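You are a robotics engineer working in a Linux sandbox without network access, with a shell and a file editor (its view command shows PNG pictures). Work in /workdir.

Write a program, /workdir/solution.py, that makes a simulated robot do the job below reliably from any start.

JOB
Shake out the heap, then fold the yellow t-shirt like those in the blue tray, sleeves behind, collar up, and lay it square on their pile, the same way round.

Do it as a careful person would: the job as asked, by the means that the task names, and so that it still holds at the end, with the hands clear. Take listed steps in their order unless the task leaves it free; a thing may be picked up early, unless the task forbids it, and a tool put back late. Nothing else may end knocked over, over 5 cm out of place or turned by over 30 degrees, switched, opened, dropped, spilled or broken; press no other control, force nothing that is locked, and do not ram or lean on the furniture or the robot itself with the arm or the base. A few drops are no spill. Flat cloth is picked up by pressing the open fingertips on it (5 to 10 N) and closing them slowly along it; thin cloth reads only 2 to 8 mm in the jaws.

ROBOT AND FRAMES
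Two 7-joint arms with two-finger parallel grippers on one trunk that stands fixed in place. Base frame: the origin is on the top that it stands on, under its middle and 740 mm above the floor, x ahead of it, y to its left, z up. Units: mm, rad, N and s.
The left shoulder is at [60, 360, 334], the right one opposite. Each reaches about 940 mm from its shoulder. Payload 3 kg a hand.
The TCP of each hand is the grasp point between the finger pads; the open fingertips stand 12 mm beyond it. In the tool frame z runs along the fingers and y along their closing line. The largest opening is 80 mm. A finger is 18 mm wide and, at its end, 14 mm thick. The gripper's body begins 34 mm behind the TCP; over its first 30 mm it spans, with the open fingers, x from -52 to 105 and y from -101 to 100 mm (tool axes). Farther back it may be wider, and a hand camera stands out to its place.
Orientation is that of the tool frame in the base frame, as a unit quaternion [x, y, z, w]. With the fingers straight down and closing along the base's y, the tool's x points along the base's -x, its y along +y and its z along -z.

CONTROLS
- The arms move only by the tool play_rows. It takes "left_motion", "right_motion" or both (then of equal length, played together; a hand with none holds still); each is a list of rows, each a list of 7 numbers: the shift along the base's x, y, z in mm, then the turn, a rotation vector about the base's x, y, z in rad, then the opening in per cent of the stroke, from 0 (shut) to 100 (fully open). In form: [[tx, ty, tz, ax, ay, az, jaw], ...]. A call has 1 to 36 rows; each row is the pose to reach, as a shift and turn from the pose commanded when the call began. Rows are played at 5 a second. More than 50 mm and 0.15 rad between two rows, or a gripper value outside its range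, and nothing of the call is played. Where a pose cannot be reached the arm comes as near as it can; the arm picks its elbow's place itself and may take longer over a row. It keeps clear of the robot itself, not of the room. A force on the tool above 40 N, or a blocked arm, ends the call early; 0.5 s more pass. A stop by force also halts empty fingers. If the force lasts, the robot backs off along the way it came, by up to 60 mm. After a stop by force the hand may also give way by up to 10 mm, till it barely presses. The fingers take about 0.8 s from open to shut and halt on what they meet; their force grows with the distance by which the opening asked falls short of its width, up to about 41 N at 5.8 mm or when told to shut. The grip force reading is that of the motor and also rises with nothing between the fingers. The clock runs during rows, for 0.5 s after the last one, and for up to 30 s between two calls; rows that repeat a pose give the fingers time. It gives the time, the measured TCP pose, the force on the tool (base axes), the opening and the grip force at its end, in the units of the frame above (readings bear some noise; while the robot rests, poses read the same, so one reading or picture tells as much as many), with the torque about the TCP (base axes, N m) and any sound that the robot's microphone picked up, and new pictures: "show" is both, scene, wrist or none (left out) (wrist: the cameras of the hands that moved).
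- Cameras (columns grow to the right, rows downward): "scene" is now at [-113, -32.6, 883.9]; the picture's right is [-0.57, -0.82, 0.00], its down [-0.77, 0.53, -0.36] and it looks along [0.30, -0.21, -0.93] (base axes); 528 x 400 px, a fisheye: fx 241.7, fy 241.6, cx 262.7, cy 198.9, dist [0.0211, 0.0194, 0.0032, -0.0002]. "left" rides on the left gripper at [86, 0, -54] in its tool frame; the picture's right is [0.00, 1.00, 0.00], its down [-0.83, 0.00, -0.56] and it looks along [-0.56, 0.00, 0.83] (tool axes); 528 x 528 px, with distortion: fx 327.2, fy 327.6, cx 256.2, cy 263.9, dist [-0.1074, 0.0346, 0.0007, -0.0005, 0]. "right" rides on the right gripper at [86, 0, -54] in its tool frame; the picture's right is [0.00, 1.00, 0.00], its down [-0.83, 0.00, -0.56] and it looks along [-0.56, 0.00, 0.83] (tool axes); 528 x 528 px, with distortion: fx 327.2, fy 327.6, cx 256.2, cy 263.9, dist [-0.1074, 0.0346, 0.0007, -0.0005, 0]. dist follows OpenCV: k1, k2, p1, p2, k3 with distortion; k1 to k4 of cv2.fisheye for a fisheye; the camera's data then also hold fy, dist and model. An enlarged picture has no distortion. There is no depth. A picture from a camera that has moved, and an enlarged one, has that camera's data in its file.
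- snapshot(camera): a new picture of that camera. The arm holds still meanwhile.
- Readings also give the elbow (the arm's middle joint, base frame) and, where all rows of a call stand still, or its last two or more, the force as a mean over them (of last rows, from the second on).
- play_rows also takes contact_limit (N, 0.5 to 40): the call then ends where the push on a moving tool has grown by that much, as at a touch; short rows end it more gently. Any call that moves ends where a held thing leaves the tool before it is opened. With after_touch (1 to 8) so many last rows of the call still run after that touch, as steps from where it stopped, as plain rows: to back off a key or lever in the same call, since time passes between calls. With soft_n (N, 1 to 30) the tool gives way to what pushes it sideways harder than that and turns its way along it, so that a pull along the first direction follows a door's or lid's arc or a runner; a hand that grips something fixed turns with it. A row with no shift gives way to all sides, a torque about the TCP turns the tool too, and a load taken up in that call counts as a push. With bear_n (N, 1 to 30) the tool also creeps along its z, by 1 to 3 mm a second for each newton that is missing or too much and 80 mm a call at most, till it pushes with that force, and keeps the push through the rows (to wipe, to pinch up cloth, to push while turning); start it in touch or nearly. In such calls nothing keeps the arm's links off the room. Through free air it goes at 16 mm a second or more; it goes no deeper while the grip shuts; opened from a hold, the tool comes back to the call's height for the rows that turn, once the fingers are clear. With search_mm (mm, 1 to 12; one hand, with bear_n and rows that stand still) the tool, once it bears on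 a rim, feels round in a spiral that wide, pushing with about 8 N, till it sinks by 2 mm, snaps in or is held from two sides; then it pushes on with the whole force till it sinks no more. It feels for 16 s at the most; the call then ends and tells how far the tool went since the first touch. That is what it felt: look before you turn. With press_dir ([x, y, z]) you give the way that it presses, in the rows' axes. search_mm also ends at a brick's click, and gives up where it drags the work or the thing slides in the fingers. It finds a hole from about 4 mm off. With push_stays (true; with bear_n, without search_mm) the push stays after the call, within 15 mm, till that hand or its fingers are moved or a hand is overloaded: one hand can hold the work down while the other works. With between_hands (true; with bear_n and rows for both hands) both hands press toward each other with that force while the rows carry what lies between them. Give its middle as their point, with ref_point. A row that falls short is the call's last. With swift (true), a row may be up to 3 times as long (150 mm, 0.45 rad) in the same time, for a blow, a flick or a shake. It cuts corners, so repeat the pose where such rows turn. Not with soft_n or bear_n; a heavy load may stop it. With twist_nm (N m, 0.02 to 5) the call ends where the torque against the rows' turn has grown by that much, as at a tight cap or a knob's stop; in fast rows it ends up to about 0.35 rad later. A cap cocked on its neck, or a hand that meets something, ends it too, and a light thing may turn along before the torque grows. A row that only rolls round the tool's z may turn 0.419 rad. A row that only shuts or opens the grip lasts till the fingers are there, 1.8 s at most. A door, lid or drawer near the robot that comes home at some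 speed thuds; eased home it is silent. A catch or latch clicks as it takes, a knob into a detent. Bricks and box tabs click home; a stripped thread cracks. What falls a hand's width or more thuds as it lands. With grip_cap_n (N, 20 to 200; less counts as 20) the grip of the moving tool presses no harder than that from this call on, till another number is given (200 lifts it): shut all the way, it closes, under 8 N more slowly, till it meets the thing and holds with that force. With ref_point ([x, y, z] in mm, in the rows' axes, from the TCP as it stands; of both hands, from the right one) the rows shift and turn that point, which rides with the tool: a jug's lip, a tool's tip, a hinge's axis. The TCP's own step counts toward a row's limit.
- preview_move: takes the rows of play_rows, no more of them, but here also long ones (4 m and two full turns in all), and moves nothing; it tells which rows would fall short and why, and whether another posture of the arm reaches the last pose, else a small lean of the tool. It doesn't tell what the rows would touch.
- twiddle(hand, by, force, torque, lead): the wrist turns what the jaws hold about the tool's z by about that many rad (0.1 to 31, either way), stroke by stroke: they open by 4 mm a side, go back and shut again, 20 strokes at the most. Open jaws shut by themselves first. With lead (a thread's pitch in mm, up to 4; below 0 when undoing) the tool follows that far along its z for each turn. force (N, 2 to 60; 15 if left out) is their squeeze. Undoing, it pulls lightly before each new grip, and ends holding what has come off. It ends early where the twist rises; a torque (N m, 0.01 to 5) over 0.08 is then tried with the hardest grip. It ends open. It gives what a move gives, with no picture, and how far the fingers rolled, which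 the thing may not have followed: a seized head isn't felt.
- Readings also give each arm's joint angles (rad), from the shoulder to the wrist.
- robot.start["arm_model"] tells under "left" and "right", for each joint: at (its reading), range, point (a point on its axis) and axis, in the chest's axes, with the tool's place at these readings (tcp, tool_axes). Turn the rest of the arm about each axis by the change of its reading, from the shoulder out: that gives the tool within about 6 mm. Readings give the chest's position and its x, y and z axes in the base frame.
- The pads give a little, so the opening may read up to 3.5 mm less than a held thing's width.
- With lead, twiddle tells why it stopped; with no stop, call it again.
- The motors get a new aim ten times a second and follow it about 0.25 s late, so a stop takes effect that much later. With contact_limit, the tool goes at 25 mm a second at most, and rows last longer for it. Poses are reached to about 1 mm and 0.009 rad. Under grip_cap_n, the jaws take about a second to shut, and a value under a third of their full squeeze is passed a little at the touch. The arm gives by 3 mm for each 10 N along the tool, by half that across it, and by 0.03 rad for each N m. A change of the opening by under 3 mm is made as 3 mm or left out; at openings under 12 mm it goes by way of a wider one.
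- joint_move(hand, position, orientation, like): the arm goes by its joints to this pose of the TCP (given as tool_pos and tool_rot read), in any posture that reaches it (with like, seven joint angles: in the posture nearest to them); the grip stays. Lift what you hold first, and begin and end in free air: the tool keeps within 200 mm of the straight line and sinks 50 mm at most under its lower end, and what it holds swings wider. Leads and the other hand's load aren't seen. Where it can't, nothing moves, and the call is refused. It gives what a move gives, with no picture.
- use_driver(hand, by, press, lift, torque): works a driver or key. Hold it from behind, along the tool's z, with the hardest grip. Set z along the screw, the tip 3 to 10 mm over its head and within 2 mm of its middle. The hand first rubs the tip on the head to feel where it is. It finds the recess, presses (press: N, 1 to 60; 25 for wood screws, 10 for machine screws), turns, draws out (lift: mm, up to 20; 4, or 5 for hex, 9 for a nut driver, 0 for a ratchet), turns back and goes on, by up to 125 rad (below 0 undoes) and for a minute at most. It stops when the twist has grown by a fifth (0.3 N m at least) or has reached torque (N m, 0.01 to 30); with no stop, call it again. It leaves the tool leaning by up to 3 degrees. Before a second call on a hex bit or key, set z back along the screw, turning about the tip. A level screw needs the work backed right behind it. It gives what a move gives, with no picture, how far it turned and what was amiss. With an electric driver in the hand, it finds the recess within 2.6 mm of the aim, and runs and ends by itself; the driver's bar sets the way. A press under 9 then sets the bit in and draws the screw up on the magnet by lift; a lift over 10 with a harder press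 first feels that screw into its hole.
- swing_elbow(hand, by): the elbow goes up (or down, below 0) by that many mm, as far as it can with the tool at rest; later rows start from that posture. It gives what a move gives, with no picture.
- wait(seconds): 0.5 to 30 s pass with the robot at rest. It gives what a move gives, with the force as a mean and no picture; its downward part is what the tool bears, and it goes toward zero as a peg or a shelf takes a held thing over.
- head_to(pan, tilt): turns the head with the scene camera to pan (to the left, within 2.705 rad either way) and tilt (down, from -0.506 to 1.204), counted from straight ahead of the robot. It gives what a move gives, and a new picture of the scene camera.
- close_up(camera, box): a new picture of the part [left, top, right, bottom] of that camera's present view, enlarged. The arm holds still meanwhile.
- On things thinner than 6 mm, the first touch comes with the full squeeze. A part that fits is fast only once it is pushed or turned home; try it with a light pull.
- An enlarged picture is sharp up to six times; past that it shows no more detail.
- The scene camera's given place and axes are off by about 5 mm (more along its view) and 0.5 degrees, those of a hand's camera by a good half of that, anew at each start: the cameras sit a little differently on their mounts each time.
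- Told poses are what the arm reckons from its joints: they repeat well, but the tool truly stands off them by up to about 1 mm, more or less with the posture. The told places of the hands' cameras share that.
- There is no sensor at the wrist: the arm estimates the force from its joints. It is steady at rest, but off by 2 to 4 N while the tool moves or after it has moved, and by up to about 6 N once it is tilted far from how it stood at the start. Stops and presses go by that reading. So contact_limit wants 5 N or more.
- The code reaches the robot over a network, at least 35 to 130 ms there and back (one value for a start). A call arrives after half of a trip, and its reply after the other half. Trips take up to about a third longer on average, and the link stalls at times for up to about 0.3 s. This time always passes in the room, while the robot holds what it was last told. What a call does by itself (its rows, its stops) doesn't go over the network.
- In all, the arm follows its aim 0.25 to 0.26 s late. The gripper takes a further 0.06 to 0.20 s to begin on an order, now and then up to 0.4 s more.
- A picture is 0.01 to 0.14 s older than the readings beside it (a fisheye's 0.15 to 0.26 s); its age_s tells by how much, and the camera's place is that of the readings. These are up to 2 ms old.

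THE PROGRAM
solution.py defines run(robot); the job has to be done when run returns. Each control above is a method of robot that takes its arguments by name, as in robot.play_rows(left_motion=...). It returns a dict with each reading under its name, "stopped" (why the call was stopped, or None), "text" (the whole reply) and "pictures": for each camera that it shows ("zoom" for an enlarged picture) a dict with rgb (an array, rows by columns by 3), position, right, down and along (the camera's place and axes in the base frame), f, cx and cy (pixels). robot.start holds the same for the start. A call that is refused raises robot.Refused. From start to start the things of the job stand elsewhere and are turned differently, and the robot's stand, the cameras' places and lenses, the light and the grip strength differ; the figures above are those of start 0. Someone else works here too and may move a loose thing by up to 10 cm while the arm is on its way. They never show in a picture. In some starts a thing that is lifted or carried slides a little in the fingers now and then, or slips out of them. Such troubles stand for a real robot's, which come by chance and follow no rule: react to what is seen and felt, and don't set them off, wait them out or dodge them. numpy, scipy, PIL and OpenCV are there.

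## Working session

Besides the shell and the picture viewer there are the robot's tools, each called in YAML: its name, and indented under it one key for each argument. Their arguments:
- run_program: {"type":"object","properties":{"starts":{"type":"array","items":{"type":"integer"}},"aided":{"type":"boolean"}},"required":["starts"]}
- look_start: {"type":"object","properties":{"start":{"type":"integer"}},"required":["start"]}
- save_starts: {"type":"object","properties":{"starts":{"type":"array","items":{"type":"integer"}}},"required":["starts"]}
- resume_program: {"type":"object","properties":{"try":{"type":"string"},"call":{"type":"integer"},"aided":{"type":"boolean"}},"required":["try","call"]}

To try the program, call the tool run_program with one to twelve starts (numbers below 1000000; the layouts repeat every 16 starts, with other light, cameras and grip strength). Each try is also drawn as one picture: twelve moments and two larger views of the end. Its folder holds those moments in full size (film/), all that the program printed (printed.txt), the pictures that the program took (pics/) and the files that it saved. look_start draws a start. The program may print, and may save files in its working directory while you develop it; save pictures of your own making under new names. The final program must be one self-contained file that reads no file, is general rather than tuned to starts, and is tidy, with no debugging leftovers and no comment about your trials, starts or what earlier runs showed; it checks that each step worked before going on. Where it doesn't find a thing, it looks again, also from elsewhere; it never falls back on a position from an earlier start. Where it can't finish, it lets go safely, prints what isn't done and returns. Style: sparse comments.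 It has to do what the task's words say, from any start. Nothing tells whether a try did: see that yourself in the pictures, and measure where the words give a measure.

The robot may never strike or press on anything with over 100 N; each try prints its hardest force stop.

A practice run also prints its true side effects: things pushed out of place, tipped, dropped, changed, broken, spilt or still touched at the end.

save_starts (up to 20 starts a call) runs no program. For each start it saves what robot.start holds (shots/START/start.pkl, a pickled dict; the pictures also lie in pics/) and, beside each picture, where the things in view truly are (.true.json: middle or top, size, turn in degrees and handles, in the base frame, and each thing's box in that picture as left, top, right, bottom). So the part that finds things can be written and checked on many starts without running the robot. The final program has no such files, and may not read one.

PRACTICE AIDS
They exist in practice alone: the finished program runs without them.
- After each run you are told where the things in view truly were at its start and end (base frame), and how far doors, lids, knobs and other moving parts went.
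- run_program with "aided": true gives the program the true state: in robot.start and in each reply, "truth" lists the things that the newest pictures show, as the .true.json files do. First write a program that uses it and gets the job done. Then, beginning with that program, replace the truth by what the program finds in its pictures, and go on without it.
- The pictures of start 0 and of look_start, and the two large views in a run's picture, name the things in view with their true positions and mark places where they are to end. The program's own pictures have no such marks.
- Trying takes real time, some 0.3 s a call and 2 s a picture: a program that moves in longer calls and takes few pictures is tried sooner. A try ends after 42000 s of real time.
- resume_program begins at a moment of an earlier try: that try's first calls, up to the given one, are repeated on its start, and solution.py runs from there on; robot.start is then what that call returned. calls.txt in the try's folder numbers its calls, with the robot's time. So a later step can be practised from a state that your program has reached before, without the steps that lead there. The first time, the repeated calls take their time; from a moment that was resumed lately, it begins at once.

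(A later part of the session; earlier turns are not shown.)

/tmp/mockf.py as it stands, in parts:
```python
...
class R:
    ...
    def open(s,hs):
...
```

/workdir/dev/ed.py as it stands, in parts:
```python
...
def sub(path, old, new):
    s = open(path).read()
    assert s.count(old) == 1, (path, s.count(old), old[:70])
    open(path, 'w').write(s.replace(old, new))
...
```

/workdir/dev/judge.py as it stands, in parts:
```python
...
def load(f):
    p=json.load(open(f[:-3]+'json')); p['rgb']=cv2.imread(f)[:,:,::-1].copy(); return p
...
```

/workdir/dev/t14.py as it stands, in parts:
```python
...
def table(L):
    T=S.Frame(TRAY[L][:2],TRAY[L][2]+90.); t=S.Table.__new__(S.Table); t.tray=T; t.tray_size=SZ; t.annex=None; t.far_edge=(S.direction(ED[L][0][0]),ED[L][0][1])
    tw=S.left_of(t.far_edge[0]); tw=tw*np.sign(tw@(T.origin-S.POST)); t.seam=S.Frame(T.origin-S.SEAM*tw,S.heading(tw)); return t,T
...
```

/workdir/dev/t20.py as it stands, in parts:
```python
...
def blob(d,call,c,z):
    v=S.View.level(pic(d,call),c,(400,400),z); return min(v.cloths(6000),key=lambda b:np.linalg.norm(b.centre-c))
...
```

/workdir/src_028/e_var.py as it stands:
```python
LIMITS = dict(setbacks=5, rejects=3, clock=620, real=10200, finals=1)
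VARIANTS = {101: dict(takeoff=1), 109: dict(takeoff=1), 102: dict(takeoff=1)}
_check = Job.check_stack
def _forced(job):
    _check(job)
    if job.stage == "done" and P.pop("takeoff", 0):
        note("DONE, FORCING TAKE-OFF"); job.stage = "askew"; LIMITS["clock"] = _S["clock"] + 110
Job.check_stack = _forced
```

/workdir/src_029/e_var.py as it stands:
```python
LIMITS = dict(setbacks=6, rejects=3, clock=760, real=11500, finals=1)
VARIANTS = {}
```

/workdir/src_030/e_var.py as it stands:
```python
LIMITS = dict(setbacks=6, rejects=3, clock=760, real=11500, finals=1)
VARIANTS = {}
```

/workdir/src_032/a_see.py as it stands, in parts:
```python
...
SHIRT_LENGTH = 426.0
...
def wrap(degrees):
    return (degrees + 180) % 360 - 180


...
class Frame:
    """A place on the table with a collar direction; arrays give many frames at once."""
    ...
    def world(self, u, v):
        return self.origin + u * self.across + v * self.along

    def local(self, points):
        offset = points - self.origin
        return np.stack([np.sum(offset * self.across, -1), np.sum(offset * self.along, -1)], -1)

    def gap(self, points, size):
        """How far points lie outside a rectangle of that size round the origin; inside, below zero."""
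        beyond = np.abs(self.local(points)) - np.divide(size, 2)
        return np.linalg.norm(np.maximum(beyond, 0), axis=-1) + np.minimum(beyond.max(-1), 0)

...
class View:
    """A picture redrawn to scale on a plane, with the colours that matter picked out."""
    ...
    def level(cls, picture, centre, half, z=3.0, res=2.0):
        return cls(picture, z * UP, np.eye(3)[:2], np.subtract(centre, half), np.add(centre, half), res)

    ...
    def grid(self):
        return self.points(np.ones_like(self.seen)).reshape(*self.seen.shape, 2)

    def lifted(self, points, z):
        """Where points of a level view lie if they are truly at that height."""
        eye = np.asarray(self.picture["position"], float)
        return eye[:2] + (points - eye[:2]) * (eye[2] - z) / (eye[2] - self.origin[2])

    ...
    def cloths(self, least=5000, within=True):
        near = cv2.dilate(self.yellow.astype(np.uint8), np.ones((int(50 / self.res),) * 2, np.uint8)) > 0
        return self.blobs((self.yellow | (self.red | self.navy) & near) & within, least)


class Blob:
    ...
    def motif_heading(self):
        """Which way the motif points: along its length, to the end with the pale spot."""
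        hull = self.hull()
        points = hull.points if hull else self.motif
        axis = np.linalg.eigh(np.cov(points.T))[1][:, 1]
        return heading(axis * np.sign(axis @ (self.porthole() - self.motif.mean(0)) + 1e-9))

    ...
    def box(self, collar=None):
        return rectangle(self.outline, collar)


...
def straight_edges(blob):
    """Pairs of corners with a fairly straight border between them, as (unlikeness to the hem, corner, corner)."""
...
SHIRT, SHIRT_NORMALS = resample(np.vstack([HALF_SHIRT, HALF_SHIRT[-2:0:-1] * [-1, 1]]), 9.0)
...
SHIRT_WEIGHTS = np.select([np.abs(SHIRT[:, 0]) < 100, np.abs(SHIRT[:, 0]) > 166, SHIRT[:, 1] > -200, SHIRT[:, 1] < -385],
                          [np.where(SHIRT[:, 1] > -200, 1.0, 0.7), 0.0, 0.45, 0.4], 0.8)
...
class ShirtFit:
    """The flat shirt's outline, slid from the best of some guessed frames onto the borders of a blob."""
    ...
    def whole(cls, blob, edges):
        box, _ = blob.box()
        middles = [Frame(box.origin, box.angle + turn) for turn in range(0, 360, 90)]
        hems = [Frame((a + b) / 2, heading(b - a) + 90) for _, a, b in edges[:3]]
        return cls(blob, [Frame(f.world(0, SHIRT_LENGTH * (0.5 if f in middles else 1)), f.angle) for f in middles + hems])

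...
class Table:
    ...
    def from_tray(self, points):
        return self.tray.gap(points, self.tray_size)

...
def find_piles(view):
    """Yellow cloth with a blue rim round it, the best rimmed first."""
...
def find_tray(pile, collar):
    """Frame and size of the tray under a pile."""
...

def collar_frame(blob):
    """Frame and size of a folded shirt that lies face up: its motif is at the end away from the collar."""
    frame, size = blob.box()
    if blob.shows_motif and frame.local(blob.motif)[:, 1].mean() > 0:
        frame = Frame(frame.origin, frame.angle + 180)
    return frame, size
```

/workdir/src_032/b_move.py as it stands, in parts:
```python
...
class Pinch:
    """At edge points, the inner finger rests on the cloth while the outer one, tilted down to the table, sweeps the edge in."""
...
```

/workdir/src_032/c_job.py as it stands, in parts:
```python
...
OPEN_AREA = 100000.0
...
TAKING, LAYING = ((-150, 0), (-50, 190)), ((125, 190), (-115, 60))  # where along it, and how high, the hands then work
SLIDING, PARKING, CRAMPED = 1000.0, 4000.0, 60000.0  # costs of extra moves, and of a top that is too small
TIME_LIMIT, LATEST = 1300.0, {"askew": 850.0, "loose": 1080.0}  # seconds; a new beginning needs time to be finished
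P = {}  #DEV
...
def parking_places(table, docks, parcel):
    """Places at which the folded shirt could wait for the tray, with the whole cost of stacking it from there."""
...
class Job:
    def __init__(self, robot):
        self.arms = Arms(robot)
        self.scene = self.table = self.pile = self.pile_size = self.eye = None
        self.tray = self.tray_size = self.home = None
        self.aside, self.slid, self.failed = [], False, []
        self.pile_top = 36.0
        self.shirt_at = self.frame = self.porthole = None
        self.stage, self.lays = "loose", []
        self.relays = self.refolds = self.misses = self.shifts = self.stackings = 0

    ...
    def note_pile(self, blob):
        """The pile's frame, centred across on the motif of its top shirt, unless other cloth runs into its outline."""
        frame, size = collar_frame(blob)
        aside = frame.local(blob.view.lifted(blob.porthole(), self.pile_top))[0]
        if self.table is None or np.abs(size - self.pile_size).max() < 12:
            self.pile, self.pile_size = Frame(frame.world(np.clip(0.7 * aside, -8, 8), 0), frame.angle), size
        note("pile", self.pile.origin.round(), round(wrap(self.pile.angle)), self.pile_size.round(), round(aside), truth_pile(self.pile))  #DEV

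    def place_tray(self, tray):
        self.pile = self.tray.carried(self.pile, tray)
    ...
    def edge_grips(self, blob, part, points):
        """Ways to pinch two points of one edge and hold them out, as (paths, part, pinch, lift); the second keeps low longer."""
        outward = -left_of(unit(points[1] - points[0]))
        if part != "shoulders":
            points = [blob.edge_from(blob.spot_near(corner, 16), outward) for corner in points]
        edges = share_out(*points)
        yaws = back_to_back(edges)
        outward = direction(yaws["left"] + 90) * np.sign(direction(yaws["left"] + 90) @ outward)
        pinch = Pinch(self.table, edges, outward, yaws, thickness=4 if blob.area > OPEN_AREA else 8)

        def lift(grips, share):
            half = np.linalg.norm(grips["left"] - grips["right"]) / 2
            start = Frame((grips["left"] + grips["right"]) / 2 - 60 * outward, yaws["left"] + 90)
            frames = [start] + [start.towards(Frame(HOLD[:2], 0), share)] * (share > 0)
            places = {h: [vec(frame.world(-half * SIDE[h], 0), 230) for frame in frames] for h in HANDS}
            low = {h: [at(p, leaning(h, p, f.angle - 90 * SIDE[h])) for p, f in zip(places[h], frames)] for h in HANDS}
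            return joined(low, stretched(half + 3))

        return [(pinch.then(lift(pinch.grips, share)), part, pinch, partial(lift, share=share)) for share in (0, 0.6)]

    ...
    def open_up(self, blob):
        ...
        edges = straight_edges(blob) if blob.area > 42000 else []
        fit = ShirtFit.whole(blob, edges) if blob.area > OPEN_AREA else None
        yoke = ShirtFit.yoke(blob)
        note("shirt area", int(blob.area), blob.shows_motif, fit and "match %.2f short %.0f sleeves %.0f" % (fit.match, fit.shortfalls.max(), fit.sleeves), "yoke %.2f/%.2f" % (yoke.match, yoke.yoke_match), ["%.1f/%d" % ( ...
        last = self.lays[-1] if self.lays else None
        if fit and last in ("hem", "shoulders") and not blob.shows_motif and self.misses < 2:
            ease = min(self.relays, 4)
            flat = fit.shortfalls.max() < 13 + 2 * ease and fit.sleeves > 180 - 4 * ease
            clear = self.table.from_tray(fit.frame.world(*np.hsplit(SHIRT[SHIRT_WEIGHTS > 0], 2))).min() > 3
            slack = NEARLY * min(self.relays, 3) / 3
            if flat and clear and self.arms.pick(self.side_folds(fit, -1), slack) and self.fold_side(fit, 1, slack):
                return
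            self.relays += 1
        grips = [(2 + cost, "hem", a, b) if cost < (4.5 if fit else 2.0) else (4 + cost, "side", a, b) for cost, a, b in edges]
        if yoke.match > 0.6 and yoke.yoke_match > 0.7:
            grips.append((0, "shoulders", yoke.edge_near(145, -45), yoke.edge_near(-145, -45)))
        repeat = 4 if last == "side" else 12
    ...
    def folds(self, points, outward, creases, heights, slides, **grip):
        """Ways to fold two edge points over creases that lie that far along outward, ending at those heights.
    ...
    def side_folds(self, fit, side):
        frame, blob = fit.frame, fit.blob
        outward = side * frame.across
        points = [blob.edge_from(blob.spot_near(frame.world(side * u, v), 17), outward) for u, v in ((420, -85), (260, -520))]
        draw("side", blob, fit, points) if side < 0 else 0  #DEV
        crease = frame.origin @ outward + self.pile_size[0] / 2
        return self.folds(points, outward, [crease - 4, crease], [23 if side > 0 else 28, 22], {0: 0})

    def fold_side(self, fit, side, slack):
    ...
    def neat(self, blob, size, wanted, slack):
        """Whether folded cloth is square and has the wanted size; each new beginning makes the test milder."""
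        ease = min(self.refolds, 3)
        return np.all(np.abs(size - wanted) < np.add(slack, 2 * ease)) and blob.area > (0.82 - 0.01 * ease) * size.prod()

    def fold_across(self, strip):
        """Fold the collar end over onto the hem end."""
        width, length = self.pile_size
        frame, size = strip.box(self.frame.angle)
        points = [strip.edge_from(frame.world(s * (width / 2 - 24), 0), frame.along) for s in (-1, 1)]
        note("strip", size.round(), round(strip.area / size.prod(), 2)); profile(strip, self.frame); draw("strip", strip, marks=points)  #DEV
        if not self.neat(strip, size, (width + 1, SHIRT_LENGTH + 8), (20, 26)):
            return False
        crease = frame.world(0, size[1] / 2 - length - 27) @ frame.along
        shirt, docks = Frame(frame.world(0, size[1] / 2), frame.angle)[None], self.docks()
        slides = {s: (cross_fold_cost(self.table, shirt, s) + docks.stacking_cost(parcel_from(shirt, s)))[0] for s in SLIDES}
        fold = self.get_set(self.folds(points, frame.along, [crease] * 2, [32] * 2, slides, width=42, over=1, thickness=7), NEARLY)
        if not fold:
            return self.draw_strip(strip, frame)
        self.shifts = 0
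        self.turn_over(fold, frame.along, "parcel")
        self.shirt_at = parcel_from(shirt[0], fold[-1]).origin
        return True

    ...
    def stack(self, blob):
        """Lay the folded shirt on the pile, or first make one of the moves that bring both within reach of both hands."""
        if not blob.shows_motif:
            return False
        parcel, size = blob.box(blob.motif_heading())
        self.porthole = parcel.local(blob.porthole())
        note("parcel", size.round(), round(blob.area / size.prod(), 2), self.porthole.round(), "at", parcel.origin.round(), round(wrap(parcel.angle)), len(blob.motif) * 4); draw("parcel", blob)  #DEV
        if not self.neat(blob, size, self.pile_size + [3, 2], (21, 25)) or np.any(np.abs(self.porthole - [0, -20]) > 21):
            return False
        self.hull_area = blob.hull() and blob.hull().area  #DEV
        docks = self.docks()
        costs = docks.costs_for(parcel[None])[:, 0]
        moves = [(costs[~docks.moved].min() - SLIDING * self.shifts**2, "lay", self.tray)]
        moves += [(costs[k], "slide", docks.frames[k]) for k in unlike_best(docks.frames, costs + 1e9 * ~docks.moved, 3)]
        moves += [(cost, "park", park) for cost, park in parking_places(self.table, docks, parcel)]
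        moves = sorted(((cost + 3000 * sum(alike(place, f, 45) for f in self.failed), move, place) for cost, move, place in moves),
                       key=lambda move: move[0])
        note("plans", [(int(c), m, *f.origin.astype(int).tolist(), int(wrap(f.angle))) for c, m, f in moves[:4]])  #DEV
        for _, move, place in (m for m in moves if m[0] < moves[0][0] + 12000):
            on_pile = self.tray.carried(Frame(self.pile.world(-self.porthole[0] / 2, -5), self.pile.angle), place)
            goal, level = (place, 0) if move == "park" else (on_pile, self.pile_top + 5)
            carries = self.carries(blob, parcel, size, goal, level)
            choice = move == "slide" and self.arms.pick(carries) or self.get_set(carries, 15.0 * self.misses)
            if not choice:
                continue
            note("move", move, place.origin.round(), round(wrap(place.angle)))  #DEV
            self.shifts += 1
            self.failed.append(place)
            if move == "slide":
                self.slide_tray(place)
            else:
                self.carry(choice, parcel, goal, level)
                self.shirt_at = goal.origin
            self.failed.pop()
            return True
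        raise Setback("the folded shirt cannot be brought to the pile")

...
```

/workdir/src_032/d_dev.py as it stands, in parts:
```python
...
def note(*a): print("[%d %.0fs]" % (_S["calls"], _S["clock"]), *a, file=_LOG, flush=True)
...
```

View /workdir/view/m.png

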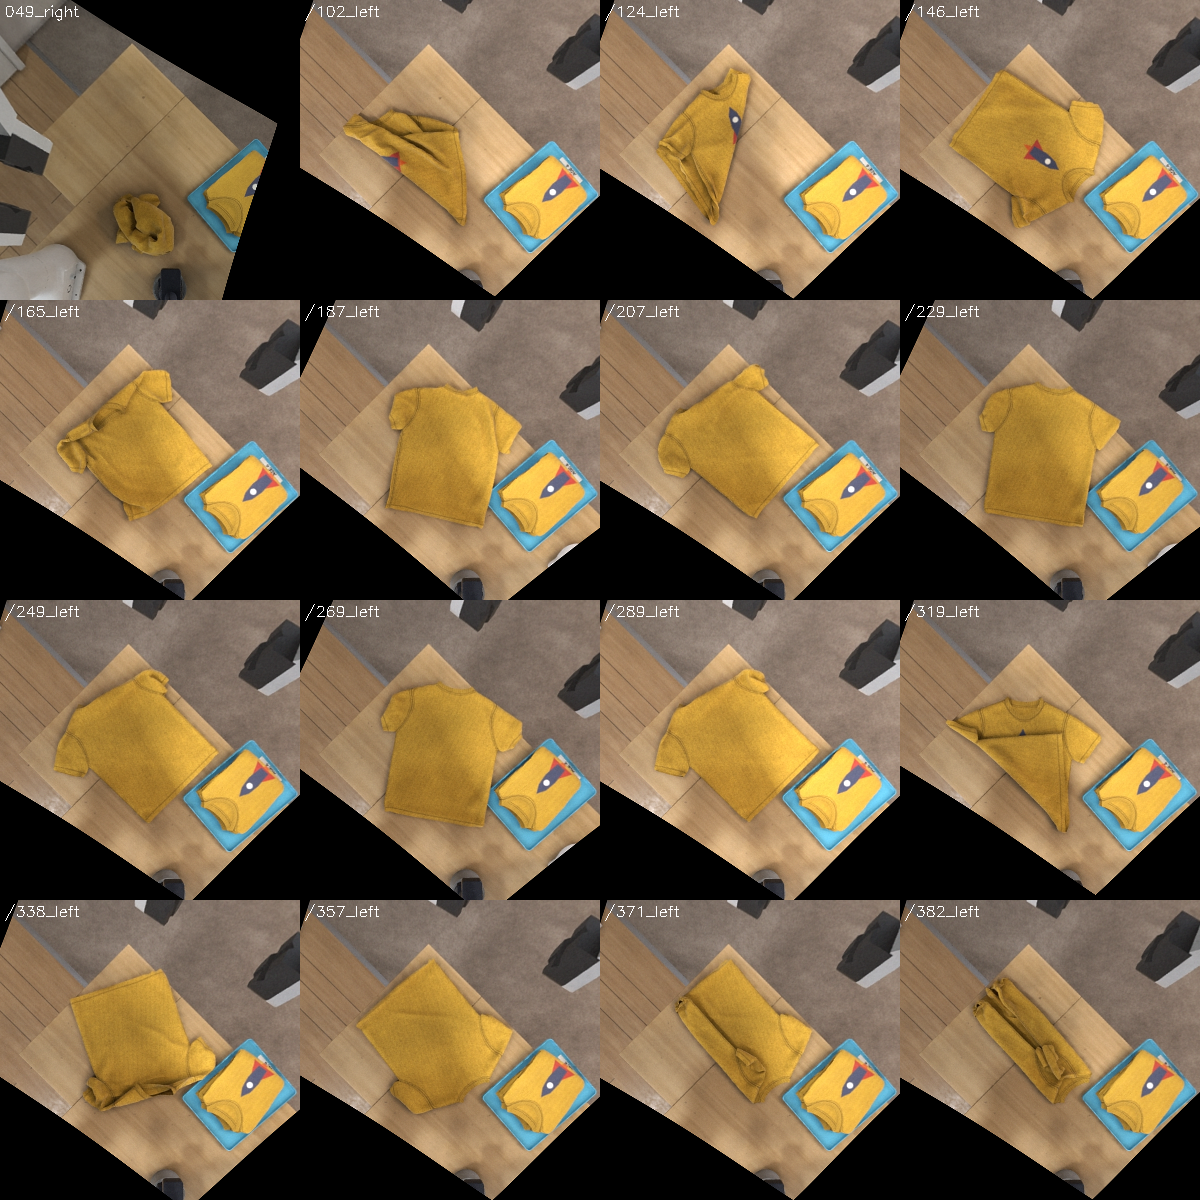

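```bash
cd /workdir; for d in runs/028_start95 runs/028_start96 runs/029_start128 runs/029_start143 runs/030_start144 runs/030_start159; do echo $d; grep -E "peek|laid|tray off|  pile |\] pile" $d/log.txt | python3 -c "
import sys,re,numpy as np
last=None
for l in sys.stdin:
    if 'laid' in l: print('   ',l.strip()[:40],end=''); continue
    m=re.findall(r'\((-?\d+), (-?\d+), (\d+), (-?\d+)\)',l)
    if len(m)>=2:
        q=np.array(m,float); q=q[np.argsort(q[:,2])]; a=np.radians(q[-2,3]); d=q[-1,:2]-q[-2,:2]
        r=(round(d@[np.cos(a),np.sin(a)]),round(d@[-np.sin(a),np.cos(a)]),int(q[-1,3]-q[-2,3]))
        if last is None or max(abs(np.subtract(r,last)))>1: print(' |',l.split(']')[0]+']',r,end=''); last=r
print()
"; done 2>&1 | cut -c1-900
```

```text
runs/028_start95
 | [18 24s] (2, -10, 3) | [27 38s] (0, -9, 2)    [102 155s] laid shoulders | [116 174s] (4, -10, 2) | [171 262s] (5, -15, 4) | [223 337s] (-1, -13, 5)
runs/028_start96
 | [16 20s] (5, -11, 3) | [36 44s] (4, -9, 2)    [97 129s] laid side    [116 157s] laid shoulders
runs/029_start128
 | [16 18s] (6, -11, 3) | [25 29s] (4, -10, 3)    [92 117s] laid side    [111 144s] laid shoulders    [139 179s] laid hem    [169 220s] laid shoulders | [234 316s] (8, -12, 3) | [265 365s] (5, -11, 2)
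runs/029_start143
 | [18 23s] (2, -10, 3)    [91 119s] laid side    [112 154s] laid shoulders    [179 238s] laid hem    [199 272s] laid shoulders
runs/030_start144
 | [16 20s] (5, -11, 3)    [90 125s] laid side    [109 154s] laid shoulders
runs/030_start159
 | [17 22s] (1, -10, 3)    [98 131s] laid shoulders | [113 150s] (-1, -10, 3)    [118 157s] laid hem    [137 184s] laid shoulders
```

```bash
cd /workdir; cat dev/ld.py | head -30; cat > /tmp/p207c.py <<'E'
import sys; sys.path.insert(0,'/workdir/dev')
from judge import *
d='032_start207'
for n in (165,187,207,229,249,269,289,357):
    p=dict(load('/workdir/runs/%s/pics/%03d_left.png'%(d,n)),last_row=350)
    piles=find_piles(View.level(p,(280,-242),(320,320),34,1.5)); tray,size=find_tray(piles[0],135)
    if n==165: T0,S0=tray,size
    v=View.level(p,(450,100),(400,400),3); off=np.min([T0.gap(v.lifted(v.grid(),z),S0) for z in (12,86)],0)>-6
    b=v.cloths(6000,off)[0]; e=straight_edges(b); fit=ShirtFit.whole(b,e)
    g=T0.gap(fit.frame.world(*np.hsplit(SHIRT[SHIRT_WEIGHTS>0],2)),S0)
    print(n,tray.origin.round(),round(tray.angle),size.round(),'area',int(b.area),'short %.0f sleeves %.0f clear %.0f at'%(fit.shortfalls.max(),fit.sleeves,g.min()),SHIRT[SHIRT_WEIGHTS>0][np.argmin(g)].round(),fit.frame.origin.round(),round(wrap(fit.frame.angle)), 'corners',[int(T0.gap(fit.frame.world(u,-426),S0)) for u in (-161,161)])
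E
python3 /tmp/p207c.py; grep -n "preview" runs/032_start207/calls.txt | wc -l
```

```text
import sys,os,glob,pickle,re,cv2,numpy as np
os.chdir('/tmp'); sys.path.insert(0,'/workdir'); import solution as S
def load(f):
    p=pickle.load(open(f,'rb')); p['rgb']=cv2.imdecode(p['rgb'],1); return p
def sheet(ims,cols,out='/workdir/view/m.png'):
    H=max(i.shape[0] for i in ims); W=max(i.shape[1] for i in ims); rows=(len(ims)+cols-1)//cols; M=np.zeros((rows*H,cols*W,3),np.uint8)
    for k,i in enumerate(ims): M[k//cols*H:k//cols*H+i.shape[0],k%cols*W:k%cols*W+i.shape[1]]=i
    cv2.imwrite(out,M)
def bgr(v): return np.clip(v.rgb,0,255).astype(np.uint8)[:,:,::-1].copy()
def dot(im,v,q,col=(255,0,255),r=2): cv2.circle(im,tuple(((q-v.low)/v.res).astype(int).tolist()),r,col,-1)
TRAY={0:(550,160,47),1:(479,-511,-43),2:(747,453,47),3:(410,-444,-44),4:(406,-439,-46),5:(803,395,46),6:(820,360,47),7:(489,753,91),8:(420,-425,-41),9:(835,428,43),10:(509,543,93),11:(392,-452,-44),12:(354,-483,-43),13:(525,535,89),14:(421,648,93),15:(531,117,42)}
def blob_of(e):
    v=S.View.level(load(e['f']),e['c'],(400,400)); F=S.Frame(e['tray'][:2],e['tray'][2]+90)
    off=np.linalg.norm(np.maximum(np.abs(F.local(v.grid()))-[100,120],0),axis=-1)>14
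    return v.cloths(6000,off)[0]
def tile(b,e,pts=(),text='',H=224):
    c=(b.outline.min(0)+b.outline.max(0))/2; h=max(np.ptp(b.outline,axis=0).max()/2+25,170); v=S.View.level(b.view.picture,c,(h,h),3,2*h/H); im=bgr(v)[:H,:H].copy()
    for q,col in pts: dot(im,v,q,col,1)
    im=np.ascontiguousarray(np.rot90(im)[:,::-1]); cv2.putText(im,e['name'],(3,12),0,.42,(0,255,0),1); cv2.putText(im,text,(3,H-5),0,.45,(255,255,255),1); return im
165 [ 284. -232.] 130 [231. 289.] area 126304 short 63 sleeves 208 clear 13 at [ 158. -426.] [623. 237.] 38 corners [178, 13]
187 [ 288. -231.] 130 [230. 289.] area 141652 short 9 sleeves 208 clear -18 at [ 161. -330.] [635.  13.] -12 corners [310, 57]
207 [ 288. -231.] 130 [230. 289.] area 135240 short 55 sleeves 226 clear 21 at [ -50. -426.] [605. 263.] 50 corners [113, 56]
229 [ 288. -231.] 130 [230. 289.] area 147980 short 4 sleeves 221 clear -10 at [ 161. -339.] [637.  38.] -10 corners [317, 56]
249 [ 288. -231.] 130 [230. 289.] area 141388 short 34 sleeves 212 clear 18 at [ -23. -426.] [613. 248.] 45 corners [136, 33]
269 [ 292. -228.] 131 [230. 289.] area 149556 short 4 sleeves 219 clear -11 at [ 161. -339.] [637.  33.] -10 corners [315, 55]
289 [ 292. -227.] 131 [231. 289.] area 140908 short 36 sleeves 207 clear 19 at [ -23. -426.] [615. 246.] 45 corners [133, 34]
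357 [ 292. -228.] 131 [230. 289.] area 140160 short 12 sleeves 212 clear 24 at [-48.  -2.] [296. -31.] -141 corners [446, 478]
63
```

```bash
cd /workdir; cat > /tmp/step.py <<'E'
import sys,pickle,os; sys.path.insert(0,'/workdir/dev')
from judge import *
keep=pickle.load(open('/workdir/dev/parcels_u.pkl','rb')); out=[]
for k,(d,f,c) in enumerate(keep):
    p=load(f); v=View.level(dict(p,last_row=350),c,(200,200),12,2.0); b=min(v.cloths(20000),key=lambda b:np.linalg.norm(b.centre-c))
    G,size=b.box(b.motif_heading()); u,w=G.local(b.outline).T; r=[]
    for cut in (36,44):
        sh=w>size[1]/2-cut; mid=(w>0)&~sh
        r.append(int(max(u[mid].max()-u[sh].max(),u[sh].min()-u[mid].min())))
    first=not k or keep[k-1][0]!=d
    out.append('%s%d:%d/%d'%('\n'+d[1:3]+'_'+d[9:]+' ' if first else '',k,*r))
s=' '.join(out).split('\n'); print('\n'.join(''.join(x.ljust(52) for x in s[i:i+3]) for i in range(1,len(s),3)))
E
python3 /tmp/step.py
cat > /tmp/twist.py <<'E'
import sys,pickle,os; sys.path.insert(0,'/workdir/dev')
from judge import *
R=[]
for d in sorted(glob.glob('/workdir/runs/03[02]_start*'))+sorted(glob.glob('/workdir/runs/029_start*')):
    fs=[f for f in sorted(glob.glob(d+'/pics/*.png')) if 'scene' not in f and 'zoom' not in f]; o=[]
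    for f in fs[:-2]:
        j=json.load(open(f[:-3]+'json')); pos=np.array(j['position'])
        if abs(pos[2]-430)>5: continue
        p=dict(load(f),last_row=350); piles=find_piles(View.level(p,pos[:2],(320,320),34,1.5))
        if not piles or not piles[0].shows_motif or not piles[0].whole: continue
        b=piles[0]; F,size=collar_frame(b)
        try: tray,ts=find_tray(b,F.angle)
        except Setback: continue
        o.append('%d/%dx%d'%(round(wrap(b.motif_heading()-tray.angle)),*size))
    print(os.path.basename(d)[9:],' '.join(o[:1]+o[-5:]))
E
python3 /tmp/twist.py
```

```text
27_76 0:31/30 1:2/2                                 27_81 2:12/6 3:15/15 4:0/0                          27_83 5:19/18 6:11/9                                
27_84 7:0/0 8:2/1                                   27_85 9:0/0                                         27_87 10:5/2 11:10/6                                
27_88 12:8/5 13:2/1                                 27_89 14:6/4 15:5/2                                 27_91 16:3/3 17:1/1                                 
28_101 18:2/2                                       28_102 19:4/3                                       28_105 20:28/28 21:4/3                              
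28_106 22:22/5                                      28_107 23:2/0 24:18/8 25:9/9 26:2/2                 28_109 27:7/7                                       
28_110 28:26/26                                     28_95 29:18/18 30:1/0                               28_96 31:13/4 32:14/4                               
28_97 33:13/13 34:0/0                               28_99 35:22/18 36:2/1                               29_128 37:10/10 38:1/0                              
29_130 39:3/2 40:0/0                                29_132 41:17/17 42:19/19                            29_136 43:15/3                                      
29_137 44:19/5 45:32/16                             29_138 46:5/2                                       29_139 47:14/14 48:4/2                              
29_140 49:24/24 50:2/1                              29_142 51:6/5                                       29_143 52:27/26 53:22/2                             
29_146 54:29/5                                      30_144 55:14/14 56:17/16                            30_147 57:20/2 58:5/4                               
30_148 59:19/19 60:4/4 61:3/3                       30_149 62:5/5                                       30_150 63:28/27 64:9/9 65:0/0 66:0/0                
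30_153 67:28/19 68:12/7                             30_154 69:3/3                                       30_156 70:14/14 71:6/4                              
30_158 72:2/1                                       30_162 73:32/6 74:9/7                               32_200 75:20/20 76:10/6                             
32_201 77:21/20 78:0/0                              32_202 79:18/18                                     32_203 80:8/8 81:0/0                                
32_204 82:18/18 83:11/11                            32_205 84:39/20                                     32_206 85:33/32                                     
32_207 86:32/32 87:1/1                              32_208 88:4/3 89:0/0                                32_209 90:12/10 91:1/1                              
32_210 92:6/5 93:11/10 94:26/26 95:18/17            32_211 96:24/23 97:17/15 98:25/25 99:15/15          
144 2/178x217 2/180x219 2/180x218 2/180x219 1/226x252 1/224x250
147 2/177x217 2/178x216 2/177x216 2/177x215 7/191x241 6/192x240
148 2/179x221 2/179x220 2/179x219 2/180x219 2/203x254 2/203x253
149 2/178x218 2/182x216 2/178x218 2/178x219 -1/207x239 -1/208x240
150 2/181x219 2/182x218 2/181x219 2/180x219 2/179x219 2/179x219
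152 2/178x217 2/178x217 2/179x223 2/177x217
153 2/177x218 2/177x218 2/177x218 2/177x218 0/222x235 0/221x233
154 2/176x216 2/176x216 2/181x214 2/176x215
156 2/179x217 2/179x217 2/179x216 2/178x217 3/203x245 3/203x245
158 2/177x217 2/177x217 2/181x214 2/177x215
159 2/179x218 2/179x218 2/183x217 2/178x218 2/178x217
162 2/179x217 2/178x217 2/178x216 2/178x217 1/208x241 2/208x240
200 2/178x217 2/179x219 2/178x219 2/179x218 -1/215x249 -1/215x250
201 2/178x218 2/177x218 2/178x219 2/179x219 0/205x250 0/205x250
202 2/180x218 2/183x216 2/179x218 2/179x218 -1/197x237 -1/196x236
203 2/182x221 2/181x221 2/181x220 2/181x220 0/218x244 0/217x245
204 2/179x219 2/178x217 2/178x217 2/178x218 2/206x245 2/206x246
205 2/175x216 2/181x213 2/175x217 2/177x216 -3/201x247 -3/199x248
206 2/179x218 2/183x216 2/179x218 2/179x218 -8/208x240 -7/207x242
207 2/179x221 16/200x227 16/201x227 17/198x228 1/212x254 1/209x254
208 2/184x224 2/183x221 2/182x221 2/182x220 -1/218x237 -1/223x243
209 2/179x221 2/180x220 2/180x220 2/179x219 -7/205x250 -7/206x251
210 2/177x216 2/178x216 2/177x217 2/176x216 0/200x250 0/198x250
211 2/180x221 2/181x219 2/181x219 2/181x219 3/216x247 3/215x250
128 2/176x215 1/180x219 2/181x219 2/180x219 -2/228x237 -3/223x233
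130 2/179x218 2/179x218 2/179x217 2/180x218 -5/220x231 -4/218x230
132 2/179x219 2/179x217 2/178x219 2/179x217 2/178x218 2/179x218
134 2/181x221 2/181x221 2/183x218
136 2/180x222 2/180x222 2/183x228 2/180x221
137 2/179x220 2/179x220 2/183x217 2/179x219 2/179x220
138 2/178x215 2/178x215 2/182x216 2/177x216
139 2/180x218 2/179x219 2/179x217 2/179x218 -3/208x256 -3/207x256
140 2/181x218 2/179x218 -1/232x241 -1/233x241 -1/233x241 -2/237x237
142 2/177x217 2/182x215 2/177x217 2/178x215 9/214x233 9/214x234
143 2/178x218 2/178x218 2/182x216 2/178x218 2/179x217 2/178x217
146 2/176x215 2/176x215 2/180x214
```

```bash
cd /workdir; cat > /tmp/e7.py <<'E'
import sys; sys.path.insert(0,'/workdir/dev')
from ed import *
sub(C,'''        crease = frame.origin @ outward + self.pile_size[0] / 2
        return self.folds(points, outward, [crease - 4, crease], [23 if side > 0 else 28, 22], {0: 0})''',
'''        crease = frame.origin @ outward + self.pile_size[0] / 2
        # The hem end is folded a little narrower, so that the collar end will cover it.
        return self.folds(points, outward, [crease - 4, crease - 6], [23, 22] if side > 0 else [28, 26], {0: 0})''')
sub(C,'''            clear = self.table.from_tray(fit.frame.world(*np.hsplit(SHIRT[SHIRT_WEIGHTS > 0], 2))).min() > 3''',
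'''            ends = SHIRT[(SHIRT_WEIGHTS > 0) & (np.abs(SHIRT[:, 1] + SHIRT_LENGTH / 2) > 160)]
            clear = self.table.from_tray(fit.frame.world(*np.hsplit(ends, 2))).min() > 3''')
sub(C,'''        pinch = Pinch(self.table, edges, outward, yaws, thickness=4 if blob.area > OPEN_AREA else 8)
''','''        thin = blob.area > OPEN_AREA
        over_pile = self.table.from_tray(np.array(points) + 60 * outward).min() < 0  # a tilted hand would brush the pile
        pinch = Pinch(self.table, edges, outward, yaws, tilt=1 if thin and over_pile else 4, thickness=4 if thin else 8)
''')
sub(C,'''        """The pile's frame, centred across on the motif of its top shirt, unless other cloth runs into its outline."""
''','''        """The pile's frame, centred across on the motif of its top shirt; where the outline has grown, turned towards that."""
''')
sub(C,'''frame.angle), size
        note("pile"''','''frame.angle), size
        elif abs(twist := wrap(blob.motif_heading() - self.tray.angle)) < 30:
            self.pile = Frame(self.pile.origin, self.tray.angle + 0.6 * twist)
        note("pile"''')
sub(C,'''        self.relays = self.refolds = self.misses = self.shifts = self.stackings = 0''',
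'''        self.relays = self.refolds = self.misses = self.shifts = self.lifts = self.stackings = 0''')
sub(C,'''        self.shifts = 0
''','''        self.shifts = self.lifts = 0
''')
sub(C,'''        if not self.neat(blob, size, self.pile_size + [3, 2], (21, 25)) or np.any(np.abs(self.porthole - [0, -20]) > 21):
            return False
''','''        if not self.neat(blob, size, self.pile_size + [5, 2], (23, 25)) or np.any(np.abs(self.porthole - [0, -20]) > 21):
            return False
        uneven = hem_showing(parcel.local(blob.outline)) > 16 + 2 * min(self.refolds, 3)
        note("hem showing", round(hem_showing(parcel.local(blob.outline))), self.lifts)  #DEV
        if uneven and self.lifts > 1:
            return False
''')
sub(C,'''        moves += [(cost, "park", park) for cost, park in parking_places(self.table, docks, parcel)]
''','''        smoothing = SMOOTHING * (uneven and not self.misses)  # the halves straighten out as they hang
        moves += [(cost - smoothing, "park", park) for cost, park in parking_places(self.table, docks, parcel)]
''')
sub(C,'''                self.shirt_at = goal.origin
''','''                self.shirt_at, self.lifts = goal.origin, self.lifts + 1
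''')
sub(C,'''SLIDING, PARKING, CRAMPED = 1000.0, 4000.0, 60000.0  # costs of extra moves, and of a top that is too small''',
'''SLIDING, PARKING, CRAMPED = 1000.0, 4000.0, 60000.0  # costs of extra moves, and of a top that is too small
SMOOTHING = 15000.0  # what it is worth to lift and lay an uneven folded shirt once more''')
sub(A,'''def collar_frame(blob):''','''def hem_showing(outline):
    """How far the lower half of a folded shirt sticks out beside its shoulders; the outline is in the shirt's frame."""
    u, v = outline.T
    top = v > v.max() - 44
    shoulders, below = u[top], u[~top & (v > 0)]
    return max(below.max() - shoulders.max(), shoulders.min() - below.min())


def collar_frame(blob):''')
E
python3 /tmp/e7.py && cat src/e_var.py && dev/build.sh && cat dev/mockall.sh && cat /tmp/mockf.py | head -20; wc -l dev/mock*.py
```

```text
LIMITS = dict(setbacks=6, rejects=3, clock=800, real=13500, finals=1)
VARIANTS = {}
1935 solution.py
#!/bin/bash
cd /workdir
(for s in ${@:-0 1 2 3 4 5 6 7 8 9 10 11 12 13 14 15}; do echo "$s $((1 - 2*((s+${FLIP:-0})%2)))"; done) | xargs -P 2 -L1 python3 dev/mock.py 2>&1 | grep -v "^   IK\|^stacked\|^Trying\|^quit" | sed "s/'laid [a-z]*', //g; s/'set NONE of 0', //; s/'ASIDE[^']*', //; s/'FINAL[^']*', //; s/move //g; s/[.']//g" | tr -s ' ' | cut -c1-170
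import sys,os,pickle,json,glob,numpy as np,cv2,importlib.util,time
sys.path.insert(0,'/workdir/dev')
from kin import Arm
from scipy.spatial.transform import Rotation as Rot
st=int(sys.argv[1]); L=st%16; face=int(sys.argv[2]) if len(sys.argv)>2 else 1
d=f'/tmp/mock/m_start{st}'; os.system(f'rm -rf {d}'); os.makedirs(d); os.chdir(d)
sp=importlib.util.spec_from_file_location('S','/workdir/solution.py'); S=importlib.util.module_from_spec(sp); sp.loader.exec_module(S)
LAY={0:(550,160,47,271,30,500),1:(479,-511,-43,397,-196,550),2:(747,453,47,454,375,480),3:(410,-444,-44,345,-93,534),4:(406,-439,-46,334,-119,542),5:(815,385,47,490,325,490),6:(820,360,47,515,283,490),7:(489,753,91,322,470,710),8:(420,-425,-41,330,-91,534),9:(815,415,47,519,374,490),10:(509,543,93,364,270,710),11:(392,-452,-44,345,-105,534),12:(354,-483,-43,362,-110,534),13:(525,535,89,348,249,726),14:(421,648,93,377,376,720),15:(531,117,42,189,78,475)}[L]
F=S.Frame(LAY[:2],LAY[2]+90)
def rect(F,w,l,z): return np.array([S.vec(F.world(u*w/2,v*l/2),z) for u,v in((1,1),(1,-1),(-1,-1),(-1,1))])
TPL=np.vstack([S.HALF_SHIRT,S.HALF_SHIRT[-2:0:-1]*[-1,1]]); ROC=np.array([(0,-102),(15,-130),(30,-202),(-30,-202),(-15,-130)],float)
Y,N=(200,160,50),(60,65,100)
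def lift(P,z=3): return np.c_[P,np.full(len(P),z)]
def fold(polys,p,n):
    out=[]
    for P in polys:
        Q=S.resample(P,4)[0]; s=(Q-p)@n
        if (s<0).sum()>2: out.append(Q-np.maximum(s,0)[:,None]*n*1.0 if 0 else Q[s<=0])
        if (s>0).sum()>2: out.append((Q-2*s[:,None]*n)[s>0])
    return out
125 dev/mock.py
```

```bash
cd /workdir; dev/mockall.sh; grep -h "hem showing" /tmp/mock/m_start*/log.txt | awk '{print $5}' | sort -n | uniq -c | tr '\n' ';'
```

```text
== 0 1 t=262 [set NONE of 0 least inf slack 00, park [500 170] -20, slide [ 440 -130] 92, lay [ 439 -129] 92, END]
== 1 -1 t=241 [set NONE of 0 least inf slack 00, park [440 80] -100, slide [ 500 -220] 32, lay [ 500 -220] 32, END]
== 3 -1 t=224 [set NONE of 0 least inf slack 00, park [560 110] 130, slide [ 410 -100] 121, lay [ 412 -100] 121, END]
== 2 1 t=231 [set NONE of 0 least inf slack 00, park [440 20] 90, slide [590 290] 137, lay [590 290] 137, END]
== 4 1 t=223 [set NONE of 0 least inf slack 00, park [440 110] 15, slide [ 440 -160] 29, lay [ 440 -160] 29, END]
== 5 -1 t=205 [set NONE of 0 least inf slack 00, slide [560 320] 152, lay [560 320] 152, END]
== 7 -1 t=205 [set NONE of 0 least inf slack 00, slide [560 260] 166, lay [561 261] 166, END]
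== 6 1 t=232 [set NONE of 0 least inf slack 00, park [440 50] 90, slide [650 260] 137, lay [650 260] 137, END]
== 9 -1 t=198 [set NONE of 0 least inf slack 00, slide [560 320] 152, lay [560 320] 152, END]
== 8 1 t=226 [set NONE of 0 least inf slack 00, park [560 110] 135, slide [380 -70] 124, lay [382 -70] 124, END]
== 11 -1 t=223 [set NONE of 0 least inf slack 00, park [560 80] 130, slide [ 410 -100] 121, lay [ 412 -100] 121, END]
== 10 1 t=242 [set NONE of 0 least inf slack 00, park [440 50] 90, slide [620 290] 138, lay [620 291] 138, END]
== 13 -1 t=193 [set NONE of 0 least inf slack 00, slide [590 290] 149, lay [590 291] 149, END]
== 12 1 t=227 [set NONE of 0 least inf slack 00, park [530 110] 135, slide [ 380 -100] 122, lay [ 382 -100] 122, END]
== 14 1 t=245 [set NONE of 0 least inf slack 00, park [440 50] 90, slide [620 290] 138, lay [620 291] 138, END]
== 15 -1 t=257 [set NONE of 0 least inf slack 00, park [590 110] 125, slide [ 440 -100] 117, lay [ 439 -100] 117, END]
     38 0;      5 1;      1 2;
```

```bash
cd /workdir; sed -n 20,125p dev/mock.py | cut -c1-220
```

```text
    return out
class R:
    class Refused(Exception): pass
    def __init__(s):
        s.s0=pickle.load(open(f'/workdir/shots/{L}/start.pkl','rb')); s.arm={h:Arm(h) for h in S.HANDS}
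        s.p={h:np.array(s.s0[h+'_tool_pos']) for h in S.HANDS}; s.R={h:Rot.from_quat(s.s0[h+'_tool_rot']) for h in S.HANDS}; s.j=dict(left=100,right=100)
        for h in S.HANDS: s.arm[h].q=np.array(s.s0[h+'_joint angles'])
        s.t=0; s.pan=0; s.state='heap'; s.polys=[]; s.motif=None; s.held={}; s.L=385; s.start=s.read(); s.worst={}
    def read(s,**k):
        r=dict(stopped=None,text='',clock=s.t,pictures={},**k)
        for h in S.HANDS: r.update({h+'_elbow':s.arm[h].fk(s.arm[h].q)[2][3].tolist(),h+'_tool_pos':s.p[h].tolist(),h+'_tool_rot':s.R[h].as_quat().tolist(),h+'_finger_gap':max(s.j[h]*.8,7. if s.state=='parcel' else 3.),h
        return r
    def joint_move(s,hand,like,position,orientation,**k): s.p[hand]=np.array(position); s.R[hand]=Rot.from_quat(orientation); s.arm[hand].q=np.array(like); s.arm[hand].move(s.p[hand],s.R[hand].as_matrix(),False); s.arm[h
    def preview_move(s,**k): r=s.read(); r['text']='every row is in reach'; return r
    def play_rows(s,swift=False,bear_n=0,press_dir=0,contact_limit=0,**k):
        M={h:np.array(k[h+'_motion']) for h in S.HANDS if h+'_motion' in k}; n=len(next(iter(M.values()))); assert 1<=n<=36
        p0,R0=dict(s.p),dict(s.R); lim=3 if swift else 1; prev=dict(s.p)
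        for i in range(n):
            for h,m in M.items():
                assert len(m)==n
                p=p0[h]+m[i,:3]; Rr=Rot.from_rotvec(m[i,3:6])*R0[h]
                assert np.linalg.norm(p-s.p[h])<=50*lim and (Rr*s.R[h].inv()).magnitude()<=.15*lim,(h,i,p-s.p[h],(Rr*s.R[h].inv()).magnitude())
                e,mg=s.arm[h].move(p,Rr.as_matrix(),False)
                if e>3 or mg<0.05: s.worst[(S._S['calls']+1,h)]=(p.round().tolist(),round(e),round(mg,2),s.arm[h].q.round(1).tolist())
                s.p[h],s.R[h]=p,Rr; el=(s.arm[h].fk(s.arm[h].q)[2][3][:2]-S.SHOULDER[h])*[1,S.SIDE[h]]; w=(el[1]-el[0])/2**.5
                if w>85: s.worst[(S._S['calls']+1,h,'elbow')]=(p.round().tolist(),round(w))
            closed=[h for h,m in M.items() if m[i,6]==0 and s.j[h]>0]; opened=[h for h,m in M.items() if m[i,6]>0 and s.j[h]==0]
            for h,m in M.items(): s.j[h]=m[i,6]
            if s.rim and s.j[s.rim[0]]==0:
                global F
                F=s.rim[1].carried(s.rim[2],s.hf(s.rim[0]))
            if closed and len(closed)==1 and s.p[closed[0]][2]<30 and abs(F.gap(s.p[closed[0]][:2],(230,290)))<15 and abs((s.R[closed[0]]*S.FINGERS_DOWN.inv()).as_euler('ZYX',degrees=True)[1]-30)<1: s.rim=(closed[0],s.hf
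            if opened and s.rim: s.rim=None; continue
            if closed: s.close(closed)
            if opened: s.open(opened)
            elif len(s.held)==2 and s.p['left'][2]>150: s.high=(s.p['left']+s.p['right'])[:2]/2
        s.t+=0.6+0.22*n; return s.read()
    rim=None; on=None
    def hf(s,h): return S.Frame(s.p[h][:2],(s.R[h]*S.FINGERS_DOWN.inv()).as_euler('ZYX',degrees=True)[0])
    def close(s,hs):
        for h in hs: s.held[h]=s.p[h].copy()
        if s.state=='heap': s.state='hang'
        elif s.state=='hang': s.state='diag'; s.last=hs[0]
        elif s.state=='laid': s.state='side'
        elif s.state=='sidelaid': s.state='shoulders'
    def open(s,hs):
        l,r=s.p['left'][:2],s.p['right'][:2]; mid=(l+r)/2
        if s.state=='diag' and len(hs)==1: s.state='hang'; s.L=475
        elif s.state in('diag','shoulders','side'):
            c=S.left_of(S.unit(l-r)); c=c*np.sign(c@(mid-s.high))
            if s.state=='diag':
                A,B=np.array([-150,-405.]),np.array([235,-115.]); e=S.unit(B-A); nrm=-S.left_of(e); w=S.unit(s.p[s.last][:2]-mid)
                T=lambda P:mid+((P-(A+B)/2)@e)[:,None]*w+((P-(A+B)/2)@nrm)[:,None]*c
                s.polys=[T(P) for P in fold([TPL],A+10*nrm,nrm)]; s.motif=T(ROC); s.state='laid'
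            elif s.state=='side':
                w=S.unit(l-r)*face; f=S.Frame(mid-150*c+255*w,S.heading(w)); s.polys=[f.world(np.clip(TPL[:,:1],-190,190),np.minimum(TPL[:,1:],-60))]; s.motif=None; s.state='sidelaid'
            else:
                f=S.Frame(mid-398*c,S.heading(-c)); s.folds=0; s.polys=[f.world(TPL[:,:1],TPL[:,1:])]; s.motif=None; s.state='flat'; s.f=f
        elif s.state=='flat' and len(hs)==2:
            a,b=s.held['left'][:2],l; s.folds+=1; n=S.unit(a-b)
            if s.folds<3: n=s.f.across*np.sign(s.f.across@n); s.polys=fold(s.polys,s.f.origin+90*n,n)
            else: g=S.Frame((l+r)/2+70*s.f.along,s.f.angle+180); s.polys=[rect(g,186,226,0)[:,:2]]; s.motif=g.world(ROC[:,:1],ROC[:,1:]+110); s.g=g; s.state='parcel'
        elif s.state=='parcel':
            fr=lambda a,b:S.Frame((a+b)[:2]/2,S.heading((a-b)[:2])); g=s.g=fr(s.held['left'],s.held['right']).carried(s.g,fr(l,r))
            s.polys=[rect(g,186,226,0)[:,:2]]; s.motif=g.world(ROC[:,:1],ROC[:,1:]+110)
            if np.linalg.norm(g.origin-F.origin)<60: s.on=(F,g); s.state='stacked'; s.polys=[]; s.motif=None; print('stacked',F.local(g.origin).round(),round(S.wrap(g.angle-F.angle)))
        for h in hs: s.held.pop(h,None)
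    def render(s,c,shape):
        im=np.full((*shape,3),(120,110,110),np.uint8); far=S.direction(LAY[2]+90) if LAY[2]<0 else -S.direction(LAY[2]+90)
        T=S.Frame(far*(LAY[5]-400),S.heading(far)); Pf=lambda P:F.world(P[:,:1],P[:,1:]+114)
        items=[(rect(T,2000,800,0),(200,160,120)),(rect(F,230,290,8),(90,165,195)),(rect(F,177,217,10),Y),(rect(F,177,217,46),Y),(lift(Pf(ROC),46),N),(lift(Pf([0,-145]+8*S.direction(np.arange(0,360,40.))),46),(230,230,22
        if s.on:
            g=s.on[0].carried(s.on[1],F); Pg=lambda P:g.world(P[:,:1],P[:,1:]+110); items+=[(rect(g,180,215,72),Y),(lift(Pg(ROC),74),N),(lift(Pg([0,-145]+8*S.direction(np.arange(0,360,40.))),74),(230,230,220))]
        if s.state=='heap': items.append((lift(np.array(LAY[3:5])+100*S.direction(np.arange(0,360,20.)),40),Y))
        elif s.state=='hang':
            p=s.p[next(iter(s.held))]; a=S.vec(S.left_of(S.unit(p[:2]-c['position'][:2])),0); items.append((np.array([p,p+50*a-(s.L-80)*S.UP,p-s.L*S.UP+[15,-12,0],p-50*a-(s.L-80)*S.UP]),Y))
        elif s.state in('shoulders','diag','side'):
            l,r=s.p['left'],s.p['right']; items.append((np.array([l,r,r-360*S.UP,l-360*S.UP]),Y))
            if face<0: items.append(((l+r)/2+np.c_[ROC[:,0]*0,ROC[:,0],-410-ROC[:,1]],N))
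        else:
            items+=[(lift(P),Y) for P in s.polys]
            if s.motif is not None: items+=[(lift(s.motif),N),(lift(0.3*s.motif[0]+0.35*(s.motif[1]+s.motif[4])*1.0+0.35*(s.motif[1]+s.motif[4]-2*s.motif[0])+6*S.direction(np.arange(0,360,40.))),(230,230,220))]
        for P,col in items:
            Q=np.vstack([np.linspace(a,b,max(2,int(np.linalg.norm(a-b)/30))) for a,b in zip(P,np.roll(P,-1,0))]); U=S.project(c,Q); U=U[U[:,0]>-9e3]
            if len(U)>2: cv2.fillPoly(im,[np.round(U*8).astype(np.int32)],col,cv2.LINE_AA,3)
        return dict(c,rgb=im)
    def scene(s):
        al=np.r_[S.direction(np.degrees(s.pan))*np.cos(.95),-np.sin(.95)]; r=np.r_[-S.left_of(S.direction(np.degrees(s.pan))),0]
        return dict(s.s0['pictures']['scene'],position=np.array([-100,0,890.]),along=al,right=r,down=np.cross(al,r))
    def head_to(s,pan,tilt): s.pan=pan; s.t+=1.4; r=s.read(); r['pictures']['scene']=s.render(s.scene(),(400,528)); return r
    def snapshot(s,camera):
        r=s.read(); s.t+=.1
        if camera=='scene': r['pictures']['scene']=s.render(s.scene(),(400,528)); return r
        Q=s.R[camera]; c=dict(s.s0['pictures'][camera],position=s.p[camera]+Q.apply([86,0,-54]),right=Q.apply([0,1,0]),down=Q.apply([-.829,0,-.559]),along=Q.apply([-.559,0,.829]))
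        r['pictures'][camera]=s.render(c,(528,528)); return r
    def close_up(s,camera,box):
        c=s.scene(); m=np.array([box[0]+box[2],box[1]+box[3]])/2-[c['cx'],c['cy']]; t=np.linalg.norm(m)/c['f']; m=S.unit(m)
        al=np.cos(t)*c['along']+np.sin(t)*(m[0]*c['right']+m[1]*c['down']); rt=S.unit(np.cross(c['down'],al))
        z=dict(position=c['position'],along=al,right=rt,down=np.cross(al,rt),f=264/np.tan((box[2]-box[0])/2/c['f']),cx=264,cy=264)
        r=s.read(); r['pictures']['zoom']=s.render(z,(528,528)); return r
S.Job.snagged=lambda s,h:False
r=R(); S.LIMITS['real']=1e9; S.LIMITS['clock']=900; S.run(r)
log=open('log.txt').read()
print('==',st,face,'t=%.0f'%r.t,[l.split('] ',1)[-1] for l in log.split('\n') if any(k in l for k in('SETBACK','move ','ASIDE','END','QUIT','REJ','laid','FINAL','JUMP','NONE'))])
if 'Traceback' in log: print(log[log.index('Traceback'):][-900:])
for k,v in list(r.worst.items())[:4]: print('   IK',k,str(v).replace('np.float64',''))
```

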